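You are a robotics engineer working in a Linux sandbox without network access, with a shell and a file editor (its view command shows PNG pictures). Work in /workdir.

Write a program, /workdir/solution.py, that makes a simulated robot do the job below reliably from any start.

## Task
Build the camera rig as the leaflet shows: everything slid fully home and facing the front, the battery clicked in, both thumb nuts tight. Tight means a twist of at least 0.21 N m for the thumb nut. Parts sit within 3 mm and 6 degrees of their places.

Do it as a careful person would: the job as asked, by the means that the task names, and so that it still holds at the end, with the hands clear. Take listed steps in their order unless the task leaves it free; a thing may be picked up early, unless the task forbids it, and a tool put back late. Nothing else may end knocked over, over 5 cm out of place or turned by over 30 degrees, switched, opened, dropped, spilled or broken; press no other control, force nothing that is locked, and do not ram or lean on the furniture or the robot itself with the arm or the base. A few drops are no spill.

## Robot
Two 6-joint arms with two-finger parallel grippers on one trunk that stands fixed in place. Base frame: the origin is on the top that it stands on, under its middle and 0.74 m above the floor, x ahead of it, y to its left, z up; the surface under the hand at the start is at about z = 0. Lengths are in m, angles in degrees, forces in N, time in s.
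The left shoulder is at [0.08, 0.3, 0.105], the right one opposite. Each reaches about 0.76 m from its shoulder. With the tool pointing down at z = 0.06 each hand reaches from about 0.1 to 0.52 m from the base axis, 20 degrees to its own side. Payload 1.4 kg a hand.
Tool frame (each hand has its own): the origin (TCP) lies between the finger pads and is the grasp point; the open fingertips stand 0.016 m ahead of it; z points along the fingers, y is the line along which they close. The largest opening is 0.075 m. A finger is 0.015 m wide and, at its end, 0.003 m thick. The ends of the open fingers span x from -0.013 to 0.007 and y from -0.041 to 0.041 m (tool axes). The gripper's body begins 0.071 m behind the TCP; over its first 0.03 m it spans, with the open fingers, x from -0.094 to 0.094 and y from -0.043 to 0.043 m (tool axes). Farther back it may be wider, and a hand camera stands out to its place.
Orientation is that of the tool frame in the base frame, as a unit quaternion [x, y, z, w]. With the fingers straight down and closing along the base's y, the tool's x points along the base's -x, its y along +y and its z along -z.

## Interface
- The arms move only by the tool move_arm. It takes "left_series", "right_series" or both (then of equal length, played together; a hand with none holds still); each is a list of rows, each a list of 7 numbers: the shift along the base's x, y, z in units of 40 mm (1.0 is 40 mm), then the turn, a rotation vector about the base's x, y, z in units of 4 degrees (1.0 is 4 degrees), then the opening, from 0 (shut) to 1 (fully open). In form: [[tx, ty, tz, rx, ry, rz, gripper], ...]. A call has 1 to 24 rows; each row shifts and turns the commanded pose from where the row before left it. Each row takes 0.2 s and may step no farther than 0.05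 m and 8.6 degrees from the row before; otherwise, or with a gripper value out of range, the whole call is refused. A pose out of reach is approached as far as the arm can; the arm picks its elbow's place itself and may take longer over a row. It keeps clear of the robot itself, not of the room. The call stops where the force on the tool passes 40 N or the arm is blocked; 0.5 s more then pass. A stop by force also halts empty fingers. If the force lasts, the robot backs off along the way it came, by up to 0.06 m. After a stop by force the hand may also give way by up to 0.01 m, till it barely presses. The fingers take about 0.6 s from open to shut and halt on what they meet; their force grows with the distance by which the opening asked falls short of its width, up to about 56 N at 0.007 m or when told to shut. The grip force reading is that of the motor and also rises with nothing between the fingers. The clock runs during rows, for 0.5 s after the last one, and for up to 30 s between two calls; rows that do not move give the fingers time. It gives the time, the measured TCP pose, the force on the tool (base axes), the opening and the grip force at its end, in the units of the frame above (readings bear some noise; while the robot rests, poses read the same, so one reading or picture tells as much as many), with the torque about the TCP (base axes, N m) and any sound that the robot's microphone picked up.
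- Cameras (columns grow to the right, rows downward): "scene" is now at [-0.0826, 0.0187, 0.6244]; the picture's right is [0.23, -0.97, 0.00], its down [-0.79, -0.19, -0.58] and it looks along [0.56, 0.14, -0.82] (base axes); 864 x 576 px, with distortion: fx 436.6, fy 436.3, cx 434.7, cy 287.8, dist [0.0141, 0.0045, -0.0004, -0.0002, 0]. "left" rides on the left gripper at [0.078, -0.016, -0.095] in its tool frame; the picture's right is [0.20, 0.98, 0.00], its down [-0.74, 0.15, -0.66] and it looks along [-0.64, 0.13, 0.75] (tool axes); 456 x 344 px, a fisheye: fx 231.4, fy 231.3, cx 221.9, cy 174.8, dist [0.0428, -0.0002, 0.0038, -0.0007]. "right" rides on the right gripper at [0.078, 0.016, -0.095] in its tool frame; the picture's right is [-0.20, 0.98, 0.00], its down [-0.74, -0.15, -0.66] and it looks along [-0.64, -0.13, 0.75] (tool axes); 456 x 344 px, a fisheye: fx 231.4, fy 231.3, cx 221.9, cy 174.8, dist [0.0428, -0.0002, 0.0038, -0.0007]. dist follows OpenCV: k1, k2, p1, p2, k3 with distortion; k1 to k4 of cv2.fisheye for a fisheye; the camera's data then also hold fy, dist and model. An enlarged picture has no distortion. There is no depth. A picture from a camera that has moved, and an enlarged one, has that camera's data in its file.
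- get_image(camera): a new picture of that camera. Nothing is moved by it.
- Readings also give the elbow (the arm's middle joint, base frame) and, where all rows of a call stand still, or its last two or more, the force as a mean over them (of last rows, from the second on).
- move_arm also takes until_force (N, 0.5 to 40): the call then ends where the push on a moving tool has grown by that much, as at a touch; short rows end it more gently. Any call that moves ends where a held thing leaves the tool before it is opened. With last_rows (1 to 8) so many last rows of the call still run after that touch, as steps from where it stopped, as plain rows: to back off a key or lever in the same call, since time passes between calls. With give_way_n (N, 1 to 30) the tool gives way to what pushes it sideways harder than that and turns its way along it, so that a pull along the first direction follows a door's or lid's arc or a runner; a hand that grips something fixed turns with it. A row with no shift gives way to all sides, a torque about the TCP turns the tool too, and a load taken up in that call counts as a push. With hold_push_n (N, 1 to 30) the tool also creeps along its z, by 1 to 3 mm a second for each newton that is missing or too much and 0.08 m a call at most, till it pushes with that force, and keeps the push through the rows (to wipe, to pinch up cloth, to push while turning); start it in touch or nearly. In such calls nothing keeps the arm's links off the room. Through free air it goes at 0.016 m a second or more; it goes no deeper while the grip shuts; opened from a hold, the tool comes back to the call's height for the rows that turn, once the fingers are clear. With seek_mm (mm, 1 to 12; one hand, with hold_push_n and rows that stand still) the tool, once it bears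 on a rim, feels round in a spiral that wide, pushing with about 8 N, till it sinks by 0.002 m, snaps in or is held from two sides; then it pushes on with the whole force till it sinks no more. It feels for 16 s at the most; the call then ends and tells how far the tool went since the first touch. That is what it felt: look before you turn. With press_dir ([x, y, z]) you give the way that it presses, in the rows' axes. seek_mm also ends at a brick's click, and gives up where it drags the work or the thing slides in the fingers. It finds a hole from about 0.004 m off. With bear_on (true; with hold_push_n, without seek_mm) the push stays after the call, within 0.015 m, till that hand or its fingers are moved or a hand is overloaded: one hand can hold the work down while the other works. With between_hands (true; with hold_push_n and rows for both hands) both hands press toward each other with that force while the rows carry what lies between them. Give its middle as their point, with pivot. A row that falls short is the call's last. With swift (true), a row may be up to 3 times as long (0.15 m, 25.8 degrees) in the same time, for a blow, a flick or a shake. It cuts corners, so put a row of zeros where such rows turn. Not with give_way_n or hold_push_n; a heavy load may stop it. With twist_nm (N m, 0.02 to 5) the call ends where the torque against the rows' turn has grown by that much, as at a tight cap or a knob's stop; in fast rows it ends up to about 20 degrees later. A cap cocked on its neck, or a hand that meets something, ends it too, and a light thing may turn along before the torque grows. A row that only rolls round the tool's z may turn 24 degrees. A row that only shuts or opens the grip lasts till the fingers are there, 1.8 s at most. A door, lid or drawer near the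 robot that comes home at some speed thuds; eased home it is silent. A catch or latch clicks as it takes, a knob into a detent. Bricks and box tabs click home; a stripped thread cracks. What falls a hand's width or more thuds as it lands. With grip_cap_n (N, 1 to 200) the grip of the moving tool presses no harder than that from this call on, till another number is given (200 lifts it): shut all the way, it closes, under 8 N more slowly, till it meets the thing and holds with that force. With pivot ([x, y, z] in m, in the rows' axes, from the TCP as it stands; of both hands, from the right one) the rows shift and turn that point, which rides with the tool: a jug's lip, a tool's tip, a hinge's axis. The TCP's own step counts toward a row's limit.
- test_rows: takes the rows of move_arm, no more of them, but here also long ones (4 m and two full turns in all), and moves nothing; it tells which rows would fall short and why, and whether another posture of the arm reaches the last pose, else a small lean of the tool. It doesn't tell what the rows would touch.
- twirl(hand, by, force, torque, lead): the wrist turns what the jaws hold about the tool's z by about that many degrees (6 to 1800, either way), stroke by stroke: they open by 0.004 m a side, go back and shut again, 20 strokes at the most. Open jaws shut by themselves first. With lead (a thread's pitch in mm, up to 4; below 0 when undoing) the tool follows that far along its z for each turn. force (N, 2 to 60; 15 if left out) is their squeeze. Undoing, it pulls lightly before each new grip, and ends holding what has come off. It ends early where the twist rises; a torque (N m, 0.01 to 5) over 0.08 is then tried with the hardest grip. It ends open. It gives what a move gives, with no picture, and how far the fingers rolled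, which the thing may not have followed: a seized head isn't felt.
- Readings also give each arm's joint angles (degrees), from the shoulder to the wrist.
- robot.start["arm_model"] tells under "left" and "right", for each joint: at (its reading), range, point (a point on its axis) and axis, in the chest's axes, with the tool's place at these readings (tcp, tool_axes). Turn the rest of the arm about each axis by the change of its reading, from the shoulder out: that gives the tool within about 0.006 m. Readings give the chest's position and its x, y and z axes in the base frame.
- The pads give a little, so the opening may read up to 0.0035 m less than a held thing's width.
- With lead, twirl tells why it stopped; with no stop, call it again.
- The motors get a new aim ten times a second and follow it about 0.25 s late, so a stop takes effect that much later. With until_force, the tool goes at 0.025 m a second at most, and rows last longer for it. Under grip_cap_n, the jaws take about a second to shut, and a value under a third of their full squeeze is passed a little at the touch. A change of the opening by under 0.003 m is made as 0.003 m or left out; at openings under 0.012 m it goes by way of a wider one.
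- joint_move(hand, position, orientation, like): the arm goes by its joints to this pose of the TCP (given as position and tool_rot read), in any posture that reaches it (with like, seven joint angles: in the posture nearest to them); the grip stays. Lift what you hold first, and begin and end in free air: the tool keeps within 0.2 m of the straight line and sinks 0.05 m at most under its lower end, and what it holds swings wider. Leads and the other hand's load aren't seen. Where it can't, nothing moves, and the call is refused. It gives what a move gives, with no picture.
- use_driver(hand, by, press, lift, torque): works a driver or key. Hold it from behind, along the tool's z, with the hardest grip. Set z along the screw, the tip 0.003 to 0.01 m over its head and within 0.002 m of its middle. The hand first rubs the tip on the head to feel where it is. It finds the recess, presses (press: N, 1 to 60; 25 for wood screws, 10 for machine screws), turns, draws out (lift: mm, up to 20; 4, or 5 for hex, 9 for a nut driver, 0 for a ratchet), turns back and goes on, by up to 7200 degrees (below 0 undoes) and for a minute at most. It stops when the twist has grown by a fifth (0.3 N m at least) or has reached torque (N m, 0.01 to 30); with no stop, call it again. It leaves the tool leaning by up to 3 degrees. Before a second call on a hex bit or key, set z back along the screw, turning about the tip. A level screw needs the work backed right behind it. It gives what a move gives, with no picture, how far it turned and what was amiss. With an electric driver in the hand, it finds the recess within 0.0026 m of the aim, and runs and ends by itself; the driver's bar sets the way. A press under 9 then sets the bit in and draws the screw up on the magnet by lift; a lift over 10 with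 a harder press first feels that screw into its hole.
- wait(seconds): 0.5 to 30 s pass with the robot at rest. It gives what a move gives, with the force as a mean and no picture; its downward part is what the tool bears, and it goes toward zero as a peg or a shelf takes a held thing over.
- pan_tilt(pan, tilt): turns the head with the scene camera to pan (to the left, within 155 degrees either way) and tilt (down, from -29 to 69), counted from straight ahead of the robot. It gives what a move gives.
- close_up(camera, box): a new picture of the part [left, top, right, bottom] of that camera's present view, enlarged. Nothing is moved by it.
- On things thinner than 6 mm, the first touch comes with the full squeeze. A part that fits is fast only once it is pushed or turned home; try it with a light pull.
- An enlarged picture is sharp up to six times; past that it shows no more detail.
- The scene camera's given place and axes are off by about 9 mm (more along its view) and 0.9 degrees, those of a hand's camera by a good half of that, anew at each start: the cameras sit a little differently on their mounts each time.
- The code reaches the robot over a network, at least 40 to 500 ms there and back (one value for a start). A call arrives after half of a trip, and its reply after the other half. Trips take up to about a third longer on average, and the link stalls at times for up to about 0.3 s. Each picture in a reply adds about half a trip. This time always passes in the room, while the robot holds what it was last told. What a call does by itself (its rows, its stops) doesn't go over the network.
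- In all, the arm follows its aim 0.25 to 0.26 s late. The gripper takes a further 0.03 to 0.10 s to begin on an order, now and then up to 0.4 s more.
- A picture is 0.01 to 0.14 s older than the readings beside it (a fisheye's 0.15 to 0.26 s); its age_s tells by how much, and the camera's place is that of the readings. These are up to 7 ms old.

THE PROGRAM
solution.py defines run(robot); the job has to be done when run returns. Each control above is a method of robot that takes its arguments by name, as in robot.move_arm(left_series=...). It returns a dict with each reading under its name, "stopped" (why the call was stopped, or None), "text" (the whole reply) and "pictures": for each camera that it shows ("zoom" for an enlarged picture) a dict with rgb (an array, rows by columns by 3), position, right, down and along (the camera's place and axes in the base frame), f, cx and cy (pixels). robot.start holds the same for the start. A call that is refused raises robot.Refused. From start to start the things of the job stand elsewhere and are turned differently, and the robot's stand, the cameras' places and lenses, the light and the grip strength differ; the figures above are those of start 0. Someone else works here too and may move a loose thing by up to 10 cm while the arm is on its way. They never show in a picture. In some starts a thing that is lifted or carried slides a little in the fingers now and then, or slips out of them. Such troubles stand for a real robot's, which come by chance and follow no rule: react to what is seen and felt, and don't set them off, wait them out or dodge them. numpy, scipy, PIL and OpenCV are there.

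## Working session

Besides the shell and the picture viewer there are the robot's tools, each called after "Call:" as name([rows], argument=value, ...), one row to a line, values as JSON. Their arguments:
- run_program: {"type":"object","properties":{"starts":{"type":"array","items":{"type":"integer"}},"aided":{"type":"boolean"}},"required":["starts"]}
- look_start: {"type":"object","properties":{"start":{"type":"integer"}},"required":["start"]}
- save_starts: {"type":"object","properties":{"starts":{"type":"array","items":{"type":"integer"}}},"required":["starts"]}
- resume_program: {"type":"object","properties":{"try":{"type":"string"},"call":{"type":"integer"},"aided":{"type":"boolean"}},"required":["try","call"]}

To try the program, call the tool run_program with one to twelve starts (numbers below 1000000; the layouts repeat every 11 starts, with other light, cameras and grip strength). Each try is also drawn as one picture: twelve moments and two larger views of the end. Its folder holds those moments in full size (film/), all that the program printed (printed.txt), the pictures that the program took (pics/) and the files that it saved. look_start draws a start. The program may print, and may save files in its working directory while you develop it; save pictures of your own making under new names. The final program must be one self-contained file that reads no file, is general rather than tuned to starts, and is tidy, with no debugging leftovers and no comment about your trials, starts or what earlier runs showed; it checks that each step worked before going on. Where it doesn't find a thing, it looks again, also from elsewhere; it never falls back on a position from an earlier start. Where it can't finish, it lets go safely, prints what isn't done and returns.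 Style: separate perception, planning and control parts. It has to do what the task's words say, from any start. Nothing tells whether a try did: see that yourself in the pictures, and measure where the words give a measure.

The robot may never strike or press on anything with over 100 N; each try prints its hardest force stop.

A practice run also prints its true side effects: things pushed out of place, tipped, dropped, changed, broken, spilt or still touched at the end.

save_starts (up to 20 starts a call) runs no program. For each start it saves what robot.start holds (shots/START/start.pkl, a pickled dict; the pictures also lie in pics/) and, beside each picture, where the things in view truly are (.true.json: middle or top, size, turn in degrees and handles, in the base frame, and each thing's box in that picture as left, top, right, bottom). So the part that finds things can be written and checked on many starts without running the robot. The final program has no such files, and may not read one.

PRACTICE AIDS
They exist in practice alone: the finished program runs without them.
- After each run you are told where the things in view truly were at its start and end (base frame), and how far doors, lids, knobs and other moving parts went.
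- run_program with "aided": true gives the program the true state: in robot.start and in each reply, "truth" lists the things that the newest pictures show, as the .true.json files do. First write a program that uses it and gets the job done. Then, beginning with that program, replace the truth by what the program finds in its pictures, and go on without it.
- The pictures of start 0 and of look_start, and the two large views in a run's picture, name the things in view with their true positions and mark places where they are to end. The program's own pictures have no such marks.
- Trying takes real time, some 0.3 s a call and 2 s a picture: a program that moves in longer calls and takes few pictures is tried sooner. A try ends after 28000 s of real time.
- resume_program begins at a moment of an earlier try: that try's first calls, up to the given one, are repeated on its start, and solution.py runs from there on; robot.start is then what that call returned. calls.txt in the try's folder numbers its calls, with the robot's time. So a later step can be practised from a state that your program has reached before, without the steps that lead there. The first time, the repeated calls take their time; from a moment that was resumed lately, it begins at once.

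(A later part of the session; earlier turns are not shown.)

```bash
cd /workdir; cat src/j_skills.py
```

```text
# =====================================================================================
# Control: taking, passing and putting down
# =====================================================================================

class Handler:
    """Takes things, passes them from hand to hand and puts them down."""

    cradle_depth = 1.9 * MM

    def __init__(self, world, drivers, scout):
        self.world, self.drivers, self.scout = world, drivers, scout

    def opening_for(self, body, hold):
        """The widest useful opening that the things round a grasp allow."""
        world, arm = self.world, hold.arm
        q = arm.posture_for(body.pose() @ hold.tool())[0][None]
        openings = [min(hold.grasp.width() + room * MM, WIDEST) for room in (24, 18, 12)]
        gaps = [Space(arm, world.obstacles(arm, [body]), world.wall, opening).clearance(q, 6 * MM)[0] for opening in openings]
        return next(opening for opening, gap in zip(openings, gaps) if gap > gaps[-1] - MM)

    def reach(self, body, hold, opening, tolerance=1.5 * MM):
        """Brings the open fingers round a thing, steering by the hand's camera."""
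        arm, driver = hold.arm, self.drivers[hold.arm]

        def aim(back):
            return body.pose() @ hold.tool() @ shift(z=-back)

        def miss():
            return pose_gap(arm.tool.pose(), aim(0))[0]

        driver.opening = opening
        driver.travel(driver.first_free([aim(back) for back in (0.05, 0.04, 0.03)]))
        for back in (0.02, 0.0):
            body.loosen(spread_of([0.5, 0.5, 0.1], [0.1, 0.1, 0.5]), body.level_axes())
            if not self.world.look_at(arm.camera, body).good:
                self.world.lose(body)
                raise Trouble(f"the {body.kind} is not where it was")
            driver.glide(aim(back), 6 * MM)
        for _ in range(2):
            if miss() > tolerance:
                driver.glide(aim(0))
        if tolerance + MM < miss() < 0.012:
            driver.home_in(*driver.posture(np.array([aim(0), aim(-MM)])), miss, tolerance, 4)
        if miss() > (3 if hold.grasp.pinch.weak else 7) * MM:
            raise Trouble(f"the fingers do not get to the {body.kind}")

    def seize(self, body, hold, gently=False):
        """Shuts the fingers on a thing, or just so far that they cradle it."""
        if gently:
            self.drivers[hold.arm].close_to(hold.grasp.width() - self.cradle_depth)
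        else:
            self.drivers[hold.arm].shut(HANDLINGS[body.kind].squeeze)
        if not hold.grasp.fills(hold.arm.width):
            raise Trouble(f"the fingers have missed the {body.kind}")

    def change_cradle(self, deeper):
        self.cradle_depth = float(np.clip(self.cradle_depth + deeper, 1.3 * MM, 2.6 * MM))

    def is_held(self, arm):
        """Whether the load is still in the fingers; those that only cradle it are shut to feel that."""
        if self.drivers[arm].opening > 0:
            with contextlib.suppress(Trouble):
                self.drivers[arm].shut(HANDLINGS[arm.load.kind].squeeze)
        return arm.load.grasp.fills(arm.width)

    def take(self, body, hold):
        """The thing now rides in the fingers, which have centred it."""
        arm, grasp = hold.arm, hold.grasp
        body.relabel(hold.symmetry)
        body.attach(arm.tool)
        arm.load, body.grasp, body.pressed_to = body, grasp, arm.width
        body.loosen(spread_of([0.7, 3, 0.7], np.array([3, 2, 3]) * (1 + 3 * grasp.skewed)), grasp.pads())
        body.expect(arm.tool, inv(grasp.tool), spread_of([50, 0.3, 50], np.array([1, 50, 1]) * (1 + 20 * grasp.skewed)), grasp.pads())

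    def check_load(self, arm):
        if not self.world.look_at_load(arm):
            raise Trouble(f"the {arm.load.kind} is not to be seen in the fingers")

    def has_room(self, arm, poses):
        """Whether a hand can bring its load to some poses, as that lies in the fingers now."""
        q, room = arm.posture_for(arm.tool_for(np.array(poses)))
        space = Space(arm, self.world.obstacles(arm), self.world.wall, arm.width)
        return room.min() > -DEG and space.clearance(q).min() > -4 * MM

    def check_room(self, arm, poses):
        if not self.has_room(arm, poses):
            raise Trouble(f"the {arm.load.kind} has moved too far in the fingers")

    def pick(self, body, hold, gently):
        """Lifts a thing off the table, and tells whether it has come along; a cradle that was too loose is tightened."""
        arm, driver = hold.arm, self.drivers.use(hold.arm)
        self.reach(body, hold, self.opening_for(body, hold))
        lying, level, lift = body.pose(), body.centre()[2], lift_of(arm, body.kind, body.pose())
        if hold.grasp.pinch.down is not None:
            driver.glide(shift(z=-2 * MM) @ arm.tool.pose(), MM, free=False)
            driver.press([arm.q], -1.0 * Z, FINGERTIP)
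        self.seize(body, hold, gently)
        self.take(body, hold)
        driver.withdraw(lift)
        if gently and not (self.world.look_at(arm.camera, body).good and body.centre()[2] > level + lift[2] / 2):
            self.change_cradle(0.3 * MM)
            driver.withdraw(-0.7 * lift)
            self.open_hand(arm, None, 0.02)
            body.place(None, lying, spread_of(2, 2))
            self.back_off(arm)
            return False
        self.check_load(arm)
        return True

    def open_hand(self, arm, parent, room=12 * MM):
        """Opens the fingers; the load stays on a parent from now on."""
        body, opening = arm.load, arm.load.grasp.width() + room
        body.attach(parent)
        arm.load = body.grasp = None
        self.drivers[arm].open(opening)

    def back_off(self, arm):
        self.drivers[arm].withdraw(-0.035 * arm.tool.pose()[:3, 2])

    def put(self, arm, goal, height=0.0):
        """Stands the load on the table, or lets it go so high above that."""
        driver, body = self.drivers[arm], arm.load
        low = shift(z=height) @ goal
        above = pose(lift_of(arm, body.kind, low)) @ low
        self.check_room(arm, [above, low])
        driver.travel(driver.posture(arm.tool_for(above)))
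        if not height:
            self.check_load(arm)
            self.world.look_at(self.world.scene, body)
            self.check_room(arm, [above, low])
        if pose_gap(body.pose(), above)[1] > 10 * DEG:
            driver.travel(driver.posture(arm.tool_for(above)))
        driver.glide(arm.tool_for(shift(z=5 * MM) @ low))
        driver.glide(arm.tool_for(shift(z=-2 * MM) @ low), 2.5 * MM, free=False)
        driver.press([arm.q], -1.5 * Z, apply(body.local, body.model.centre))
        driver.relax()
        self.open_hand(arm, None)
        body.loosen(spread_of([2, 2, 2 + height / MM], 3), body.level_axes())
        body.expect(None, goal, spread_of([50, 50, 0.2], [0.2, 0.2, 50]), body.level_axes())
        self.back_off(arm)
        if not self.world.look_at(arm.camera, body).good:
            body.astray = body.tumbled = True
            raise Trouble(f"the {body.kind} does not stand as it was put down")

    def set_down(self, arm):
        """Puts the load on a free spot, or the filter back in its holder; what cannot be stood up is laid down."""
        self.drivers.use(arm)
        heights = (0.0, 6 * MM, 15 * MM) if self.world.look_at_load(arm) else (15 * MM,)
        for height, any_way in itertools.product(heights, (False, True)):
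            goal = plan_set_down(self.world, arm, any_way, height)
            if goal is not None:
                return self.put(arm, goal, height)
        raise Trouble(f"there is no place to put the {arm.load.kind} down")

    def give_up_lost(self, arm):
        """Opens fingers that have lost their load, which may lie in any way below them."""
        body = arm.load
        self.open_hand(arm, None)
        body.local = shift(z=-apply(body.pose(), body.model.corners)[:, 2].min()) @ body.local
        body.astray, body.tumbled, body.joint = True, True, None

    def get_clear(self, arm):
        """Opens an empty hand and draws it back from whatever it is close to."""
        driver = self.drivers[arm]
        if driver.opening == 0:
            driver.relax()
            driver.open(arm.width + 0.016)
        if driver.space().clearance(arm.q[None])[0] < 0.015:
            self.back_off(arm)

    def hand_over(self, giver, goal, taker):
        body, driver = giver.load, self.drivers[giver]
        driver.travel(driver.posture(giver.tool_for(goal)))
        self.check_load(giver)
        self.world.look_at(self.world.scene, body)
        if pose_gap(inv(body.local), body.grasp.tool)[1] > 12 * DEG:
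            raise Trouble(f"the {body.kind} has moved too far in the fingers")
        self.reach(body, taker, min(taker.grasp.width() + PASSING_ROOM, WIDEST), MM)
        self.seize(body, taker, taker.grasp.pinch.soft)
        self.open_hand(giver, None, PASSING_ROOM)
        self.take(body, taker)
        self.back_off(giver)
        driver.park()
        self.check_load(taker.arm)

    def fetch(self, body, joint, host):
        """Gets a thing into a hand that can fit it; its axes are then those that it will have in its seat."""
        for _ in range(10):
            if body.astray:
                raise Trouble(f"the {body.kind} is not where it was")
            leg = plan_leg(self.world, body, joint, host)
            if leg is None:
                body.found_from = self.world.scene.pose()[:3, 3]
                raise Trouble(f"no grasp takes the {body.kind} to its seat")
            if not self.scout.overlook(leg.body, leg.pick):
                self.scout.find_missing(4)
                continue
            if not self.pick(leg.body, leg.pick, leg.pick.grasp.pinch.soft and leg.seat_symmetry is not None):
                continue
            if leg.taker is not None:
                self.hand_over(leg.pick.arm, leg.goal, leg.taker)
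            elif leg.goal is not None:
                self.put(leg.pick.arm, leg.goal)
            if leg.seat_symmetry is not None:
                body.relabel(inv(leg.seat_symmetry))
                return (leg.taker or leg.pick).arm
        raise Trouble(f"the {body.kind} does not come into a fitting grasp")


# =====================================================================================
# Control: fitting a thing to its host
# =====================================================================================

class Fitting:
    """One step of the leaflet: a thing is brought to its host and slid straight home."""

    DITHERS = [(0, 0), (0, 0), *[(radius * math.cos(2.4 * i), radius * math.sin(2.4 * i))
                                 for i, radius in enumerate(np.linspace(0.7, 2.0, 12) * MM)]]
    HOVER, AIM, TOUCH, DRAG = 2.5 * MM, 0.45 * MM, 6 * MM, 0.5

    def __init__(self, handler, joint, body, host):
        self.handler, self.world, self.joint, self.body, self.host = handler, handler.world, joint, body, host
        self.tips, self.travel, self.stop = np.array(joint.tips) * MM, joint.travel * MM, joint.last_stretch * MM
        self.onward = -Z if joint.shoe else joint.way
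        self.arm = self.driver = None

    def misfit(self):
        """How far the thing is short of its seat, how far beside its way, and by how much it is turned."""
        handling, centre, T = HANDLINGS[self.body.kind], self.body.model.centre, self.body.pose_in(self.host)
        error = inv(self.joint.at(0)) @ T @ self.joint.symmetry_toward(T)
        offset, turned = apply(error, centre) - centre, rotvec(error[:3, :3])
        return (-offset @ self.joint.way, np.linalg.norm(np.cross(offset, self.joint.way)),
                np.linalg.norm(turned - handling.round * (turned @ handling.round)))

    def short(self):
        return self.misfit()[0]

    def engaged(self):
        short, beside, turned = self.misfit()
        return -8 * MM < short < self.travel - 3 * MM and beside < (4.5 if self.joint.shoe else 7) * MM and turned < 12 * DEG

    def seated(self, tolerance):
        short, beside, turned = self.misfit()
        return -4 * MM < short < tolerance and beside < 3 * MM and turned < 6 * DEG

    def aim(self, T):
        """The tool's pose that gives the thing a pose on its host."""
        return self.arm.tool_for(self.host.pose() @ T)

    def work_with(self, arm):
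        self.arm, self.driver = arm, self.handler.drivers.use(arm)

    def study(self, radius):
        """Looks at the thing's tips and at its host, with the hand's camera and from the head."""
        bodies = self.world.family(self.host) + [self.body]
        for tip in self.tips if np.ptp(self.tips) > 0.1 else [self.tips.mean(0)]:
            for camera in (self.arm.camera, self.world.scene):
                self.world.look(camera, bodies, apply(self.body.pose(), tip), radius)

    def sight(self, cameras):
        """Looks how the thing sits on its host, and tells whether it has been seen there."""
        body = self.body
        body.loosen(spread_of(0.8 + 1.5 * np.abs(self.joint.way), 1.5), pose(body.model.centre))
        return any([self.world.look(camera, self.world.family(body), body.centre(), body.model.radius + 0.03)[body].good
                    for camera in cameras])

    def inspect(self, arm):
        if not self.sight([arm.camera, self.world.scene]):
            self.body.astray = self.body.tumbled = True
            raise Trouble(f"the {self.joint.name} is not to be seen in its place")

    def has_shifted(self):
        """Whether a thing that had been fitted has left its seat; in doubt, a hand takes a closer look."""
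        if not (self.sight([self.world.scene]) and self.seated(2 * MM)):
            self.look_closer()
        return not self.seated(2 * MM)

    def look_closer(self):
        arm = self.handler.scout.look_at(self.body, self.world.arms, 0.25, 0.04, [self.world.scene.pose()[:3, 3]])
        if arm is not None:
            self.inspect(arm)

    def way_in(self):
        return self.host.pose() @ np.array([self.joint.entry(6 * MM), self.joint.at(self.stop)])

    def approach(self):
        """Brings the thing before its host; anew if it has swung round in the fingers on the way."""
        for _ in range(2):
            local = self.body.local
            self.handler.check_room(self.arm, self.way_in())
            self.driver.travel(self.driver.first_free([self.aim(self.joint.entry(gap)) for gap in (0.022, 0.016, 0.01)]))
            self.handler.check_load(self.arm)
            if pose_gap(local, self.body.local)[1] < 8 * DEG:
                break
        self.world.look(self.arm.camera, self.world.family(self.host) + [self.body])
        self.study(0.06)
        self.handler.check_room(self.arm, self.way_in())
        self.driver.glide(self.aim(self.joint.entry(self.HOVER + 3.5 * MM)), 5 * MM)
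        self.study(0.04)

    def push(self, postures, force, down=1.0):
        """Moves on while pushing along the way; a foot is held down in its shoe, and a host is held home in its own."""
        effort = force * self.joint.way - self.joint.shoe * down * Z
< truncated lines 306-316 >
...l.pose() @ middle @ turn(axis, side * angle) @ inv(middle)
                 for axis in self.body.local[:3, :3].T for side in (1, 1, -1, -1, 0)]
        self.push(self.driver.postures_near(tools), force, down)

    def hover_for(self, dither):
        return pose(dither[0] * X + dither[1] * np.cross(self.onward, X) * (not self.joint.shoe)) @ self.joint.entry(self.HOVER)

    def misses(self, hover):
        return apply(self.body.pose_in(self.host), self.tips) - apply(hover, self.tips)

    def off_line(self, hover):
        return np.linalg.norm(np.cross(self.misses(hover), self.onward), axis=1).max()

    def line_up(self, hover):
        """Brings the tips just before the host, and tells how the posture changes with each metre onward."""
        goal, inside = self.driver.posture(np.array([self.aim(hover), self.aim(pose(8 * MM * self.onward) @ hover)]))
        self.driver.home_in(goal, inside, lambda: self.off_line(hover), self.AIM)
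        return (inside - goal) / (8 * MM)

    def move_in(self, hover, rate):
        """Moves the tips on into the host, or down before a shoe."""
        depth = self.HOVER + self.TOUCH - self.misses(hover).mean(0) @ self.onward
        self.driver.carry_on(np.outer(np.linspace(0, depth, max(6, int(depth / (1.7 * MM))))[1:], rate))

    def touch_mouth(self, dither):
        hover = self.hover_for(dither)
        self.move_in(hover, self.line_up(hover))

    def is_in(self, depth, look):
        """Whether the thing has gone in so far; a look may show that it is in farther than reckoned."""
        if self.short() > self.travel - depth and look:
            self.study(0.04)
            depth += MM
        return self.short() < self.travel - depth

    def goes_in(self, attempt):
        return self.is_in(3 * MM, attempt % 3 == 0)

    def enter(self):
        for attempt, dither in enumerate(self.DITHERS):
            self.touch_mouth(dither)
            if self.goes_in(attempt):
                return
            self.draw_out(self.HOVER + 2.5 * MM)
            if attempt % 3 == 1:
                self.handler.check_load(self.arm)
                self.study(0.04)
        raise Trouble(f"the {self.joint.name} does not go in")

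    def draw_out(self, gap):
        """Takes the thing back the way that it came."""
        for T in [self.joint.at(self.travel)] * self.joint.shoe + [self.joint.entry(gap)]:
            self.driver.glide(self.aim(T), 4 * MM, free=False)

    def advance(self):
        """Slides the thing on till it is home; where it sticks, it is rocked and pushed harder."""
        forces = list(self.joint.forces)
        while forces and self.short() > self.stop + MM:
            before = self.short()
            step = min(before - self.stop + 2 * MM, 0.025 if self.joint.way[2] else 0.012)
            self.slide_to(before - step)
            if before - self.short() < 0.35 * step and self.short() > self.stop + MM:
                self.wiggle(forces.pop(0))
        self.push([self.arm.q] * 2, self.joint.forces[0])
        self.driver.relax()

    def drive_home(self):
        body = self.body
        for _ in range(3):
            self.advance()
            body.loosen(0.2 * np.sqrt(np.diag(body.play())))
            self.world.look(self.arm.camera, self.world.family(self.host) + [body], body.centre(), body.model.radius + 0.02)
            if self.short() < self.stop + 2 * MM:
                break
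        if self.short() > self.stop + 5 * MM:
            raise Trouble(f"the {self.joint.name} sticks on its way")
        self.release()

    def release(self):
        self.handler.open_hand(self.arm, self.host)
        self.body.joint = self.joint
        self.handler.back_off(self.arm)
        self.inspect(self.arm)

    def regrasp(self):
        hold = plan_regrasp(self.world, self.body, self.joint, self.host)
        if hold is None:
            raise Trouble(f"no grasp reaches the {self.joint.name} where it sits")
        self.body.relabel(self.joint.symmetry_toward(self.body.pose_in(self.host)))
        self.work_with(hold.arm)
        self.handler.reach(self.body, hold, self.handler.opening_for(self.body, hold))
        self.handler.seize(self.body, hold)
        self.handler.take(self.body, hold)
        self.body.relabel(inv(hold.symmetry))

    def mend(self):
        """Takes hold of a thing that is on its host, and drives it home."""
        self.regrasp()
        self.drive_home()

    def finish(self, tolerance):
        """Does what is to do once the thing has been slid on, and tells within what it should then be of its seat."""
        if self.seated(tolerance):
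            return tolerance
        self.mend()
        return 3 * MM

    def break_off(self):
        """Leaves the thing on its host if it is well in, or else takes it back out."""
        short, beside, _ = self.misfit()
        held = self.handler.is_held(self.arm)
        if held:
            self.driver.relax()
        if self.engaged() and (short < 0.6 * self.travel or not held):
            self.release()
        elif short < self.travel + 0.01 and beside < 0.015 and held:
            self.draw_out(0.015)

    def may_keep_hold(self):
        """Whether the next attempt goes on with the same grasp. The filter would not stand if it were put down."""
        patience = 4 if self.body.kind == "filter" else 2
        return self.body.setbacks % patience > 0 and self.handler.has_room(self.arm, self.way_in())

    def run(self, tolerance):
        """Does what is still to do of the step."""
        holder = next((arm for arm in self.world.arms if arm.load is self.body), None)
        if holder is not None or not self.engaged():
            self.work_with(holder or self.handler.fetch(self.body, self.joint, self.host))
            self.approach()
            self.enter()
            self.drive_home()
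        if not (self.engaged() and self.seated(self.finish(tolerance))):
            self.look_closer()
            raise Trouble(f"the {self.joint.name} does not sit as it should")
        self.body.expect(self.host, self.joint.at(0) @ inv(self.joint.symmetry_toward(self.body.pose_in(self.host))),
                         spread_of(0.7, 1.5 + 90 * np.abs(HANDLINGS[self.body.kind].round)), pose(self.body.model.centre))


class Shoeing(Fitting):
    """A foot is set down before its shoe and slid in."""

    DITHERS, AIM, TOUCH = Fitting.DITHERS[:7], MM, 2 * MM

    def goes_in(self, attempt):
        down = min(1.5 + attempt, 6)
        self.slide_to(self.travel - 0.011, down)
        if self.short() > self.travel - 7 * MM:
            self.wiggle(self.joint.forces[0], down)
        return self.is_in(6 * MM, attempt % 3 == 0)


class Latching(Fitting):
    """The thing slides in as far as its latch and is then pressed home."""

    FORCES = (32, 38, 44, 52)

    def click(self):
        """Presses the thing into its latch with the shut fingers."""
        def top():
            return apply(self.body.pose(), self.body.model.high * Z)

        def aim(height):
            return pose(top() + height * Z, rotation) @ pose(-FINGERTIP)

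        plan = plan_press(self.world, self.body, top(), self.host.pose()[:3, :3] @ Y)
        if plan is None:
            raise Trouble(f"no finger reaches the {self.joint.name}")
        arm, rotation, way = plan
        self.work_with(arm)
        driver = self.driver
        driver.travel(driver.first_free([aim(0.02), aim(0.012)]))
        self.world.look(arm.camera, self.world.family(self.body), self.body.centre(), 0.05)
        if self.short() < 1.5 * MM:
            return
        driver.shut(20)
        driver.heard = ""
        for force in self.FORCES:
            driver.glide(aim(4 * MM), 5 * MM, force == self.FORCES[0])
            driver.glide(aim(-MM), 2 * MM, free=False)
            driver.bear_down(force * way, FINGERTIP)
            if "snap" in driver.heard or "click" in driver.heard:
                break
        driver.withdraw(0.03 * Z)
        driver.open(WIDEST)
        self.body.nudge(np.concatenate([-self.short() * Z / 2, np.zeros(3)]))
        self.body.loosen(spread_of([0, 0, 5], 0))
        self.inspect(arm)

    def finish(self, tolerance):
        if self.short() > self.stop + 4 * MM:
            self.mend()
        if self.short() > tolerance:
            self.click()
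        return tolerance


class Screwing(Fitting):
    """A nut is set on its rod and turned down."""

    PITCH, TIGHT = 1.25 * MM, 0.25

    def twist(self, axis):
        """The torque about an upright axis that the tool reads."""
        return (self.driver.moment + np.cross(self.arm.tool.pose()[:3, 3] - axis[:3, 3], self.driver.force))[2]

    def tighten(self):
        """Turns the nut down stroke by stroke, till two strokes running meet the torque."""
        def axis():
            return self.host.pose() @ self.joint.at(max(0.0, self.short()))

        def arc():
            return self.driver.posture(np.array([axis() @ turn(Z, angle) @ grasp.tool for angle in angles]))

        def stroke(down):
            postures = arc()
            self.driver.press([*postures[1:], postures[-1]], -down * Z, grasp.pinch.contact())
            return self.twist(axis())

        body, plan = self.body, plan_stroke(self.world, self.body, axis())
        if plan is None:
            raise Trouble(f"no hand can turn the {self.joint.name}")
        arm, grasp, angles = plan
        self.work_with(arm)
        middle = len(angles) // 2
        hold = Hold(arm, grasp, inv(body.pose()) @ axis() @ turn(Z, angles[middle]))
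        self.handler.reach(body, hold, STROKE_OPENING)
        self.driver.follow(arc()[middle::-1])
        idle, sinking, met = stroke(0.0), self.PITCH * np.ptp(angles) / (2 * math.pi), 0
        for count in range(int(2 * self.stop / sinking) + 4):
            self.driver.follow(arc()[-2::-1])
            if count % 3 == 0:
                body.loosen(spread_of([0.2, 0.2, 0.6], 0.3))
                self.world.look(arm.camera, [self.host, self.world.the("bar"), body], body.centre(), 0.04)
            self.handler.seize(body, hold)
            met = met + 1 if stroke(1.0) - idle > self.TIGHT else 0
            self.driver.relax()
            self.driver.open(STROKE_OPENING)
            body.nudge(np.concatenate([-np.clip(self.short(), 0, sinking) * Z, np.zeros(3)]))
            if met == 2:
                break
        self.driver.follow(arc()[:middle - 1:-1], free=False)
        self.handler.back_off(arm)
        self.inspect(arm)
        if met < 2:
            raise Trouble(f"the {self.joint.name} does not get tight")

    def finish(self, tolerance):
        if self.short() > self.stop + 4 * MM:
            self.mend()
        self.tighten()
        return 3 * MM


class Sleeving(Fitting):
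    """Foam is slipped over its host. A firm grip flattens its mouth, so it is only cradled till the host is inside."""

    HOVER, TOUCH, DRAG = 3.5 * MM, 12 * MM, 2.0

    def may_keep_hold(self):
        return False

    def enter(self):
        hover = self.hover_for(self.DITHERS[self.body.setbacks % 7])
        for _ in range(4):
            rate = self.line_up(hover)
            self.study(0.04)
            if self.off_line(hover) < 0.7 * MM:
                break
        try:
            self.move_in(hover, rate)
        except Trouble:
            if self.short() > self.travel + 2 * MM:
                raise
            self.push(self.driver.line(self.aim(self.joint.at(self.travel - self.TOUCH)), 2 * MM), 0.5)
        self.driver.shut(HANDLINGS[self.body.kind].squeeze)
        self.driver.relax()
        stays_round = self.arm.width > self.body.grasp.width() - 3.5 * MM
        if not (stays_round and self.sight([self.arm.camera, self.world.scene]) and self.short() < self.travel - 3 * MM):
            self.draw_out(0.015)
            self.handler.change_cradle(-0.2 * MM)
            raise Trouble(f"the {self.joint.name} does not go on")

    def sight(self, cameras):
        """Tries the foam at places all along its host, since its outline tells little of how far on it is."""
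        def put(short):
            body.place(self.host, self.joint.at(short), spread_of(0.8 + 2.2 * np.abs(self.joint.way), 2))

        def evidence(short):
            put(short)
            return sum(Sighting(world, view, camera, body, body.pieces()).evidence for camera, view in views)

        world, body, parent, local = self.world, self.body, self.body.parent, self.body.local
        middle = apply(self.host.pose() @ self.joint.at(self.travel / 3), body.model.centre)
        views = [(camera, world.picture(camera, middle, body.model.radius + 0.035)) for camera in cameras]
        for (camera, view), host in itertools.product(views, world.family(self.host)):
            world.observe(view, camera, host)
        put(max(np.arange(0, self.travel, 6 * MM), key=evidence))
        if not any([world.observe(view, camera, body).good for camera, view in views]):
            body.place(parent, local, spread_of(3, 3))
            return False
        body.attach(parent)
        return True

    def askew(self):
        """How far the foam lies beside its place on the rig, as its host has play in its shoe."""
        centre = self.body.model.centre
        return np.linalg.norm(np.cross(apply(inv(self.square_seat()) @ self.body.pose(), centre) - centre, self.joint.way))

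    def square_seat(self):
        return self.host.parent.pose() @ self.host.joint.at(0) @ self.joint.at(0)

    def seated(self, tolerance):
        return super().seated(tolerance) and self.askew() < tolerance + 0.5 * MM

    def advance(self):
        """Slides the foam on till the hand is at its place or is held up."""
        for _ in range(6):
            before = self.short()
            self.slide_to(max(before - 7 * MM, -MM))
            if self.short() < 0 or before - self.short() < 2 * MM:
                break
        self.driver.relax()

    def drive_home(self):
        self.world.look(self.arm.camera, self.world.family(self.host), self.host.centre(), 0.06)
        for _ in range(2):
            self.advance()
            if self.sight([self.arm.camera, self.world.scene]) and self.short() < 0.6 * self.travel:
                return self.release()
            self.wiggle(self.joint.forces[0])
        raise Trouble(f"the {self.joint.name} sticks on its way")

    def mend(self):
        """Takes a firm hold, which the host inside now allows, slides the foam home and turns both to the front."""
        self.regrasp()
        self.advance()
        seat = self.square_seat()
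        goal, onward = self.driver.posture(self.arm.tool_for(np.array([seat @ pose(k * MM * self.joint.way) for k in (0, 1)])))
        self.driver.home_in(goal, onward, self.askew, 0.8 * MM, 3)
        self.driver.carry_on(np.outer([1, 2, 3], onward - goal))
        self.driver.relax()
        self.release()


FITTINGS = dict(camera=Shoeing, light=Shoeing, microphone=Shoeing, battery=Latching, nut=Screwing, windshield=Sleeving)
```

```bash
cd /workdir; sed -n 300,322p src/j_skills.py; cat src/k_job.py; cat src/i_scout.py
```

```text
        self.driver.glide(self.aim(self.joint.entry(self.HOVER + 3.5 * MM)), 5 * MM)
        self.study(0.04)

    def push(self, postures, force, down=1.0):
        """Moves on while pushing along the way; a foot is held down in its shoe, and a host is held home in its own."""
        effort = force * self.joint.way - self.joint.shoe * down * Z
        if self.joint.way[2] and self.host.joint is not None and self.host.joint.shoe:
            effort = effort + (0.4 + 0.2 * force) * Y
        self.driver.press(postures, self.host.pose()[:3, :3] @ effort, apply(self.body.local, self.tips.mean(0)))

    def slide_to(self, short, down=1.0):
        self.push(self.driver.line(self.aim(self.joint.at(short)), 3.5 * MM), self.DRAG + 0.4 * down * self.joint.shoe, down)

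    def wiggle(self, force, down=1.0):
        middle = pose(apply(self.body.local, self.tips.mean(0)))
        angle = min(2 * DEG, 1.5 * MM / (np.ptp(self.tips[:, 0]) / 2 + MM))
        tools = [self.arm.tool.pose() @ middle @ turn(axis, side * angle) @ inv(middle)
                 for axis in self.body.local[:3, :3].T for side in (1, 1, -1, -1, 0)]
        self.push(self.driver.postures_near(tools), force, down)

    def hover_for(self, dither):
        return pose(dither[0] * X + dither[1] * np.cross(self.onward, X) * (not self.joint.shoe)) @ self.joint.entry(self.HOVER)



# =====================================================================================
# The job
# =====================================================================================

class Job:
    """Goes through the leaflet's steps; a step that fails is cleared up and tried anew."""

    ATTEMPTS = 8
    UNLOCKED = ("camera", "hood", "light", "microphone", "filter", "windshield")

    def __init__(self, robot):
        self.world = World(robot)
        self.drivers = Drivers(self.world)
        self.scout = Scout(self.world, self.drivers)
        self.handler = Handler(self.world, self.drivers, self.scout)
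        self.fitting, self.done = None, []

    def persist(self, action, attempts):
        """Tells whether an action worked in one of so many attempts."""
        for _ in range(attempts):
            try:
                action()
                return True
            except (Trouble, self.world.robot.Refused, ValueError) as trouble:
                print(f"Setback: {trouble}.")
                self.world.setbacks += 1
        return False

    def part_for(self, joint):
        """The thing that is in a joint already, or else the nearest one that is free."""
        seat = apply(self.world.the(joint.host).pose(), np.array(joint.seat) * MM)
        parts = [body for body in self.world.bodies
                 if body.kind == joint.kind and (body.joint is None or body.joint.name == joint.name)]
        return min(parts, key=lambda body: (body.joint is None, body.grasp is None, body.astray,
                                            np.linalg.norm(body.centre() - seat)))

    def fitting_for(self, joint):
        return FITTINGS.get(joint.kind, Fitting)(self.handler, joint, self.part_for(joint), self.world.the(joint.host))

    def clear_up(self, keep):
        """Frees the hands after a setback; a part that was on its way to its seat may be kept in hand."""
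        fitting, self.fitting = self.fitting, None
        if fitting is not None:
            fitting.body.setbacks += 1
            if fitting.arm is not None and fitting.arm.load is fitting.body:
                fitting.break_off()
        for arm in self.world.arms:
            if arm.load is not None and not self.handler.is_held(arm):
                self.handler.give_up_lost(arm)
            if arm.load is None:
                self.handler.get_clear(arm)
        for arm in self.world.arms:
            if arm.load is not None and not (keep and fitting is not None and fitting.arm is arm
                                             and self.world.look_at_load(arm) and fitting.may_keep_hold()):
                self.handler.set_down(arm)

    def is_busy(self):
        return self.fitting is not None or any(arm.load is not None for arm in self.world.arms)

    def fit(self, joint, tolerance):
        if self.is_busy():
            self.clear_up(keep=True)
        if not self.is_busy():
            self.scout.find_missing(12 if self.part_for(joint).astray or self.world.the(joint.host).astray else 3)
        fitting = self.fitting_for(joint)
        for body in (fitting.body, fitting.host):
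            if body.astray:
                raise Trouble(f"the {body.kind} is not to be found")
        self.fitting = fitting
        fitting.run(tolerance)
        self.fitting = None

    def refit(self, joint):
        if self.is_busy() or self.part_for(joint).astray or self.fitting_for(joint).has_shifted():
            self.fit(joint, 2 * MM)

    def review(self, joints):
        """Looks once more at those of some finished steps that nothing locks, and mends what has come undone."""
        for joint in joints:
            if joint.kind in self.UNLOCKED and not self.persist(lambda: self.refit(joint), 3):
                self.done.remove(joint.name)
                self.persist(self.withdraw, 3)

    def build(self):
        for joint in JOINTS:
            if joint.name not in self.done:
                if not self.persist(lambda: self.fit(joint, 1.5 * MM), self.ATTEMPTS):
                    return
                self.done.append(joint.name)
                self.review([under for under in self.finished()
                             if under.kind == joint.host and not self.fitting_for(under).seated(2 * MM)])
        self.persist(self.withdraw, 3)
        self.review(self.finished())

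    def finished(self):
        return [joint for joint in JOINTS if joint.name in self.done]

    def withdraw(self):
        self.clear_up(keep=False)
        for driver in self.drivers.values():
            driver.park()

    def run(self):
        if self.persist(self.scout.start, 2):
            self.build()
        self.persist(self.withdraw, 3)
        undone = [joint.name for joint in JOINTS if joint.name not in self.done]
        print("Not done: " + ", ".join(undone) + "." if undone else "The rig is built.")


def run(robot):
    Job(robot).run()


# =====================================================================================
# Control: looking about
# =====================================================================================

class Scout:
    """Moves the head and the hands' cameras about to find the things and to check on them."""

    CAUTIOUS = ((0.06, 0.13), (0.035, 0.12), (0.02, 0.1))

    def __init__(self, world, drivers):
        self.world, self.drivers, self.finder = world, drivers, Finder(world)

    def survey(self, bodies, tilt=52):
        world = self.world
        self.finder.search(world.scene, [(world.turn_head(pan, tilt), world.scene.pose()) for pan in (45, -45, 0)], bodies)

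    def go_to_lookout(self, lookouts):
        """Brings a hand to the best of some lookouts that it can get to."""
        for arm, q in lookouts[:4]:
            driver = self.drivers.use(arm)
            driver.opening = WIDEST
            if driver.way_to(q, self.CAUTIOUS) is not None:
                driver.travel(q, self.CAUTIOUS)
                return arm
        return None

    def look_at(self, body, arms, distance, gap, earlier):
        """Brings a hand to where its camera sees a thing well, from a new side."""
        points = apply(body.pose(), body.model.skin(14 * MM)[:, 0])
        arm = self.go_to_lookout(plan_lookout(self.world, arms, points, np.ones(len(points)), distance, gap, body, earlier))
        if arm is not None:
            earlier.append(arm.camera.pose()[:3, 3])
        return arm

    def look_round(self, arm, view, reach=0.5):
        """Checks the things on the table that a hand's camera shows, and searches for those that are missed."""
        world, camera = self.world, arm.camera
        distances = {body: np.linalg.norm(body.centre() - camera.pose()[:3, 3]) for body in world.known()
                     if body.parent is None and body.kind != "easel"}
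        self.finder.check(view, camera, [body for body in sorted(distances, key=distances.get)
                                         if distances[body] < (reach if body.found_from is None else 0.65)])
        if world.missing():
            self.finder.search(camera, [(view, camera.pose())], world.missing())

    def calibrate(self, arm):
        """Learns an arm's errors from how its camera sees the stand and the things round it."""
        world, stand, earlier, fitted = self.world, self.world.the("stand"), [], 0
        for _ in range(6):
            if self.look_at(stand, [arm], 0.45, 0.07 if fitted == 0 else 0.05, earlier) is None:
                continue
            view = world.picture(arm.camera)
            sighting = Sighting(world, view, arm.camera, stand, stand.pieces())
            if sighting.score > 0.75 and sighting.length > 0.6:
                sighting.believe(stand)
                self.look_round(arm, view)
                fitted += 1
                if fitted == 2:
                    break
        if not fitted:
            raise Trouble(f"the {arm.hand} hand's camera does not find the stand")

    def start(self):
        """Gets to know the cameras, the arms and the table."""
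        world = self.world
        for side, arm in zip((1, -1), world.arms):
            world.find_mount(arm)
            world.look(world.scene, [world.plates], np.array([0.06, side * 0.23, 0]), 0.07)
        landmarks = [world.the("stand"), world.the("easel")]
        self.survey(landmarks, 48)
        for arm, driver in self.drivers.items():
            driver.withdraw(max(0.0, 0.19 - arm.tool.pose()[2, 3]) * Z)
        if landmarks[0].astray:
            self.survey([body for body in landmarks if body.astray], 42)
        for driver in self.drivers.values():
            driver.park(self.CAUTIOUS)
        self.survey(world.missing())
        if landmarks[0].astray:
            raise Trouble("the stand is not to be seen")
        for arm in world.arms:
            self.calibrate(arm)

    def make_sure(self):
        """Looks from another side at each thing that has been seen from one side only."""
        world, eyes = self.world, {}
        for _ in world.bodies:
            body = next((body for body in world.known() if body.found_from is not None), None)
            if body is None:
                break
            earlier = eyes.setdefault(body, [body.found_from])
            arm = self.look_at(body, world.arms, 0.4, 0.05, earlier)
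            if arm is not None:
                self.look_round(arm, world.picture(arm.camera))
            if arm is None or len(earlier) > 2:
                body.found_from = None

    def find_missing(self, rounds):
        """Looks from place after place till nothing is missed."""
        world, earlier = self.world, []
        self.make_sure()
        for round_ in range(rounds):
            if not world.missing():
                break
            if round_ == 5:
                self.finder.unseen[:], world.mistakes = 1, []
                for body in world.missing():
                    body.tumbled = body.kind in HANDLINGS
            if round_ % 4 == 1:
                self.survey(world.missing())
            else:
                weights = self.finder.prospects() + 1e-9
                arm = self.go_to_lookout(plan_lookout(world, world.arms, Finder.FIELD, weights, 0.45, 0.05, None, earlier[-2:]))
                if arm is not None:
                    earlier.append(arm.camera.pose()[:3, 3])
                    self.look_round(arm, world.picture(arm.camera))
            self.make_sure()
        self.finder.unseen[:] = 1

    def overlook(self, body, hold):
        """Looks from above a grasp at a thing and its neighbours; tells whether all is as it was planned for."""
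        world, arm, driver = self.world, hold.arm, self.drivers.use(hold.arm)
        before = {other: other.pose() for other in world.known() if np.linalg.norm(other.centre() - body.centre()) < 0.2}
        tool = body.pose() @ hold.tool() @ shift(z=-0.05)
        driver.opening = WIDEST
        driver.travel(plan_overlook(driver.space(), tool))
        self.look_round(arm, world.picture(arm.camera), 0.35)
        earlier = [arm.camera.pose()[:3, 3]]
        for attempt in range(3):
            if body.astray or body.certainty > Finder.SURE:
                break
            looker = self.look_at(body, world.arms, 0.3, 0.03, earlier) if attempt else arm
            if looker is not None:
                self.finder.reconsider(looker.camera, body)
        body.certainty, body.found_from = 2 * Finder.SURE, None
        gaps = np.array([pose_gap(T, other.pose()) for other, T in before.items()])
        return not any(other.astray for other in before) and (gaps < [8 * MM, 8 * DEG]).all()
```

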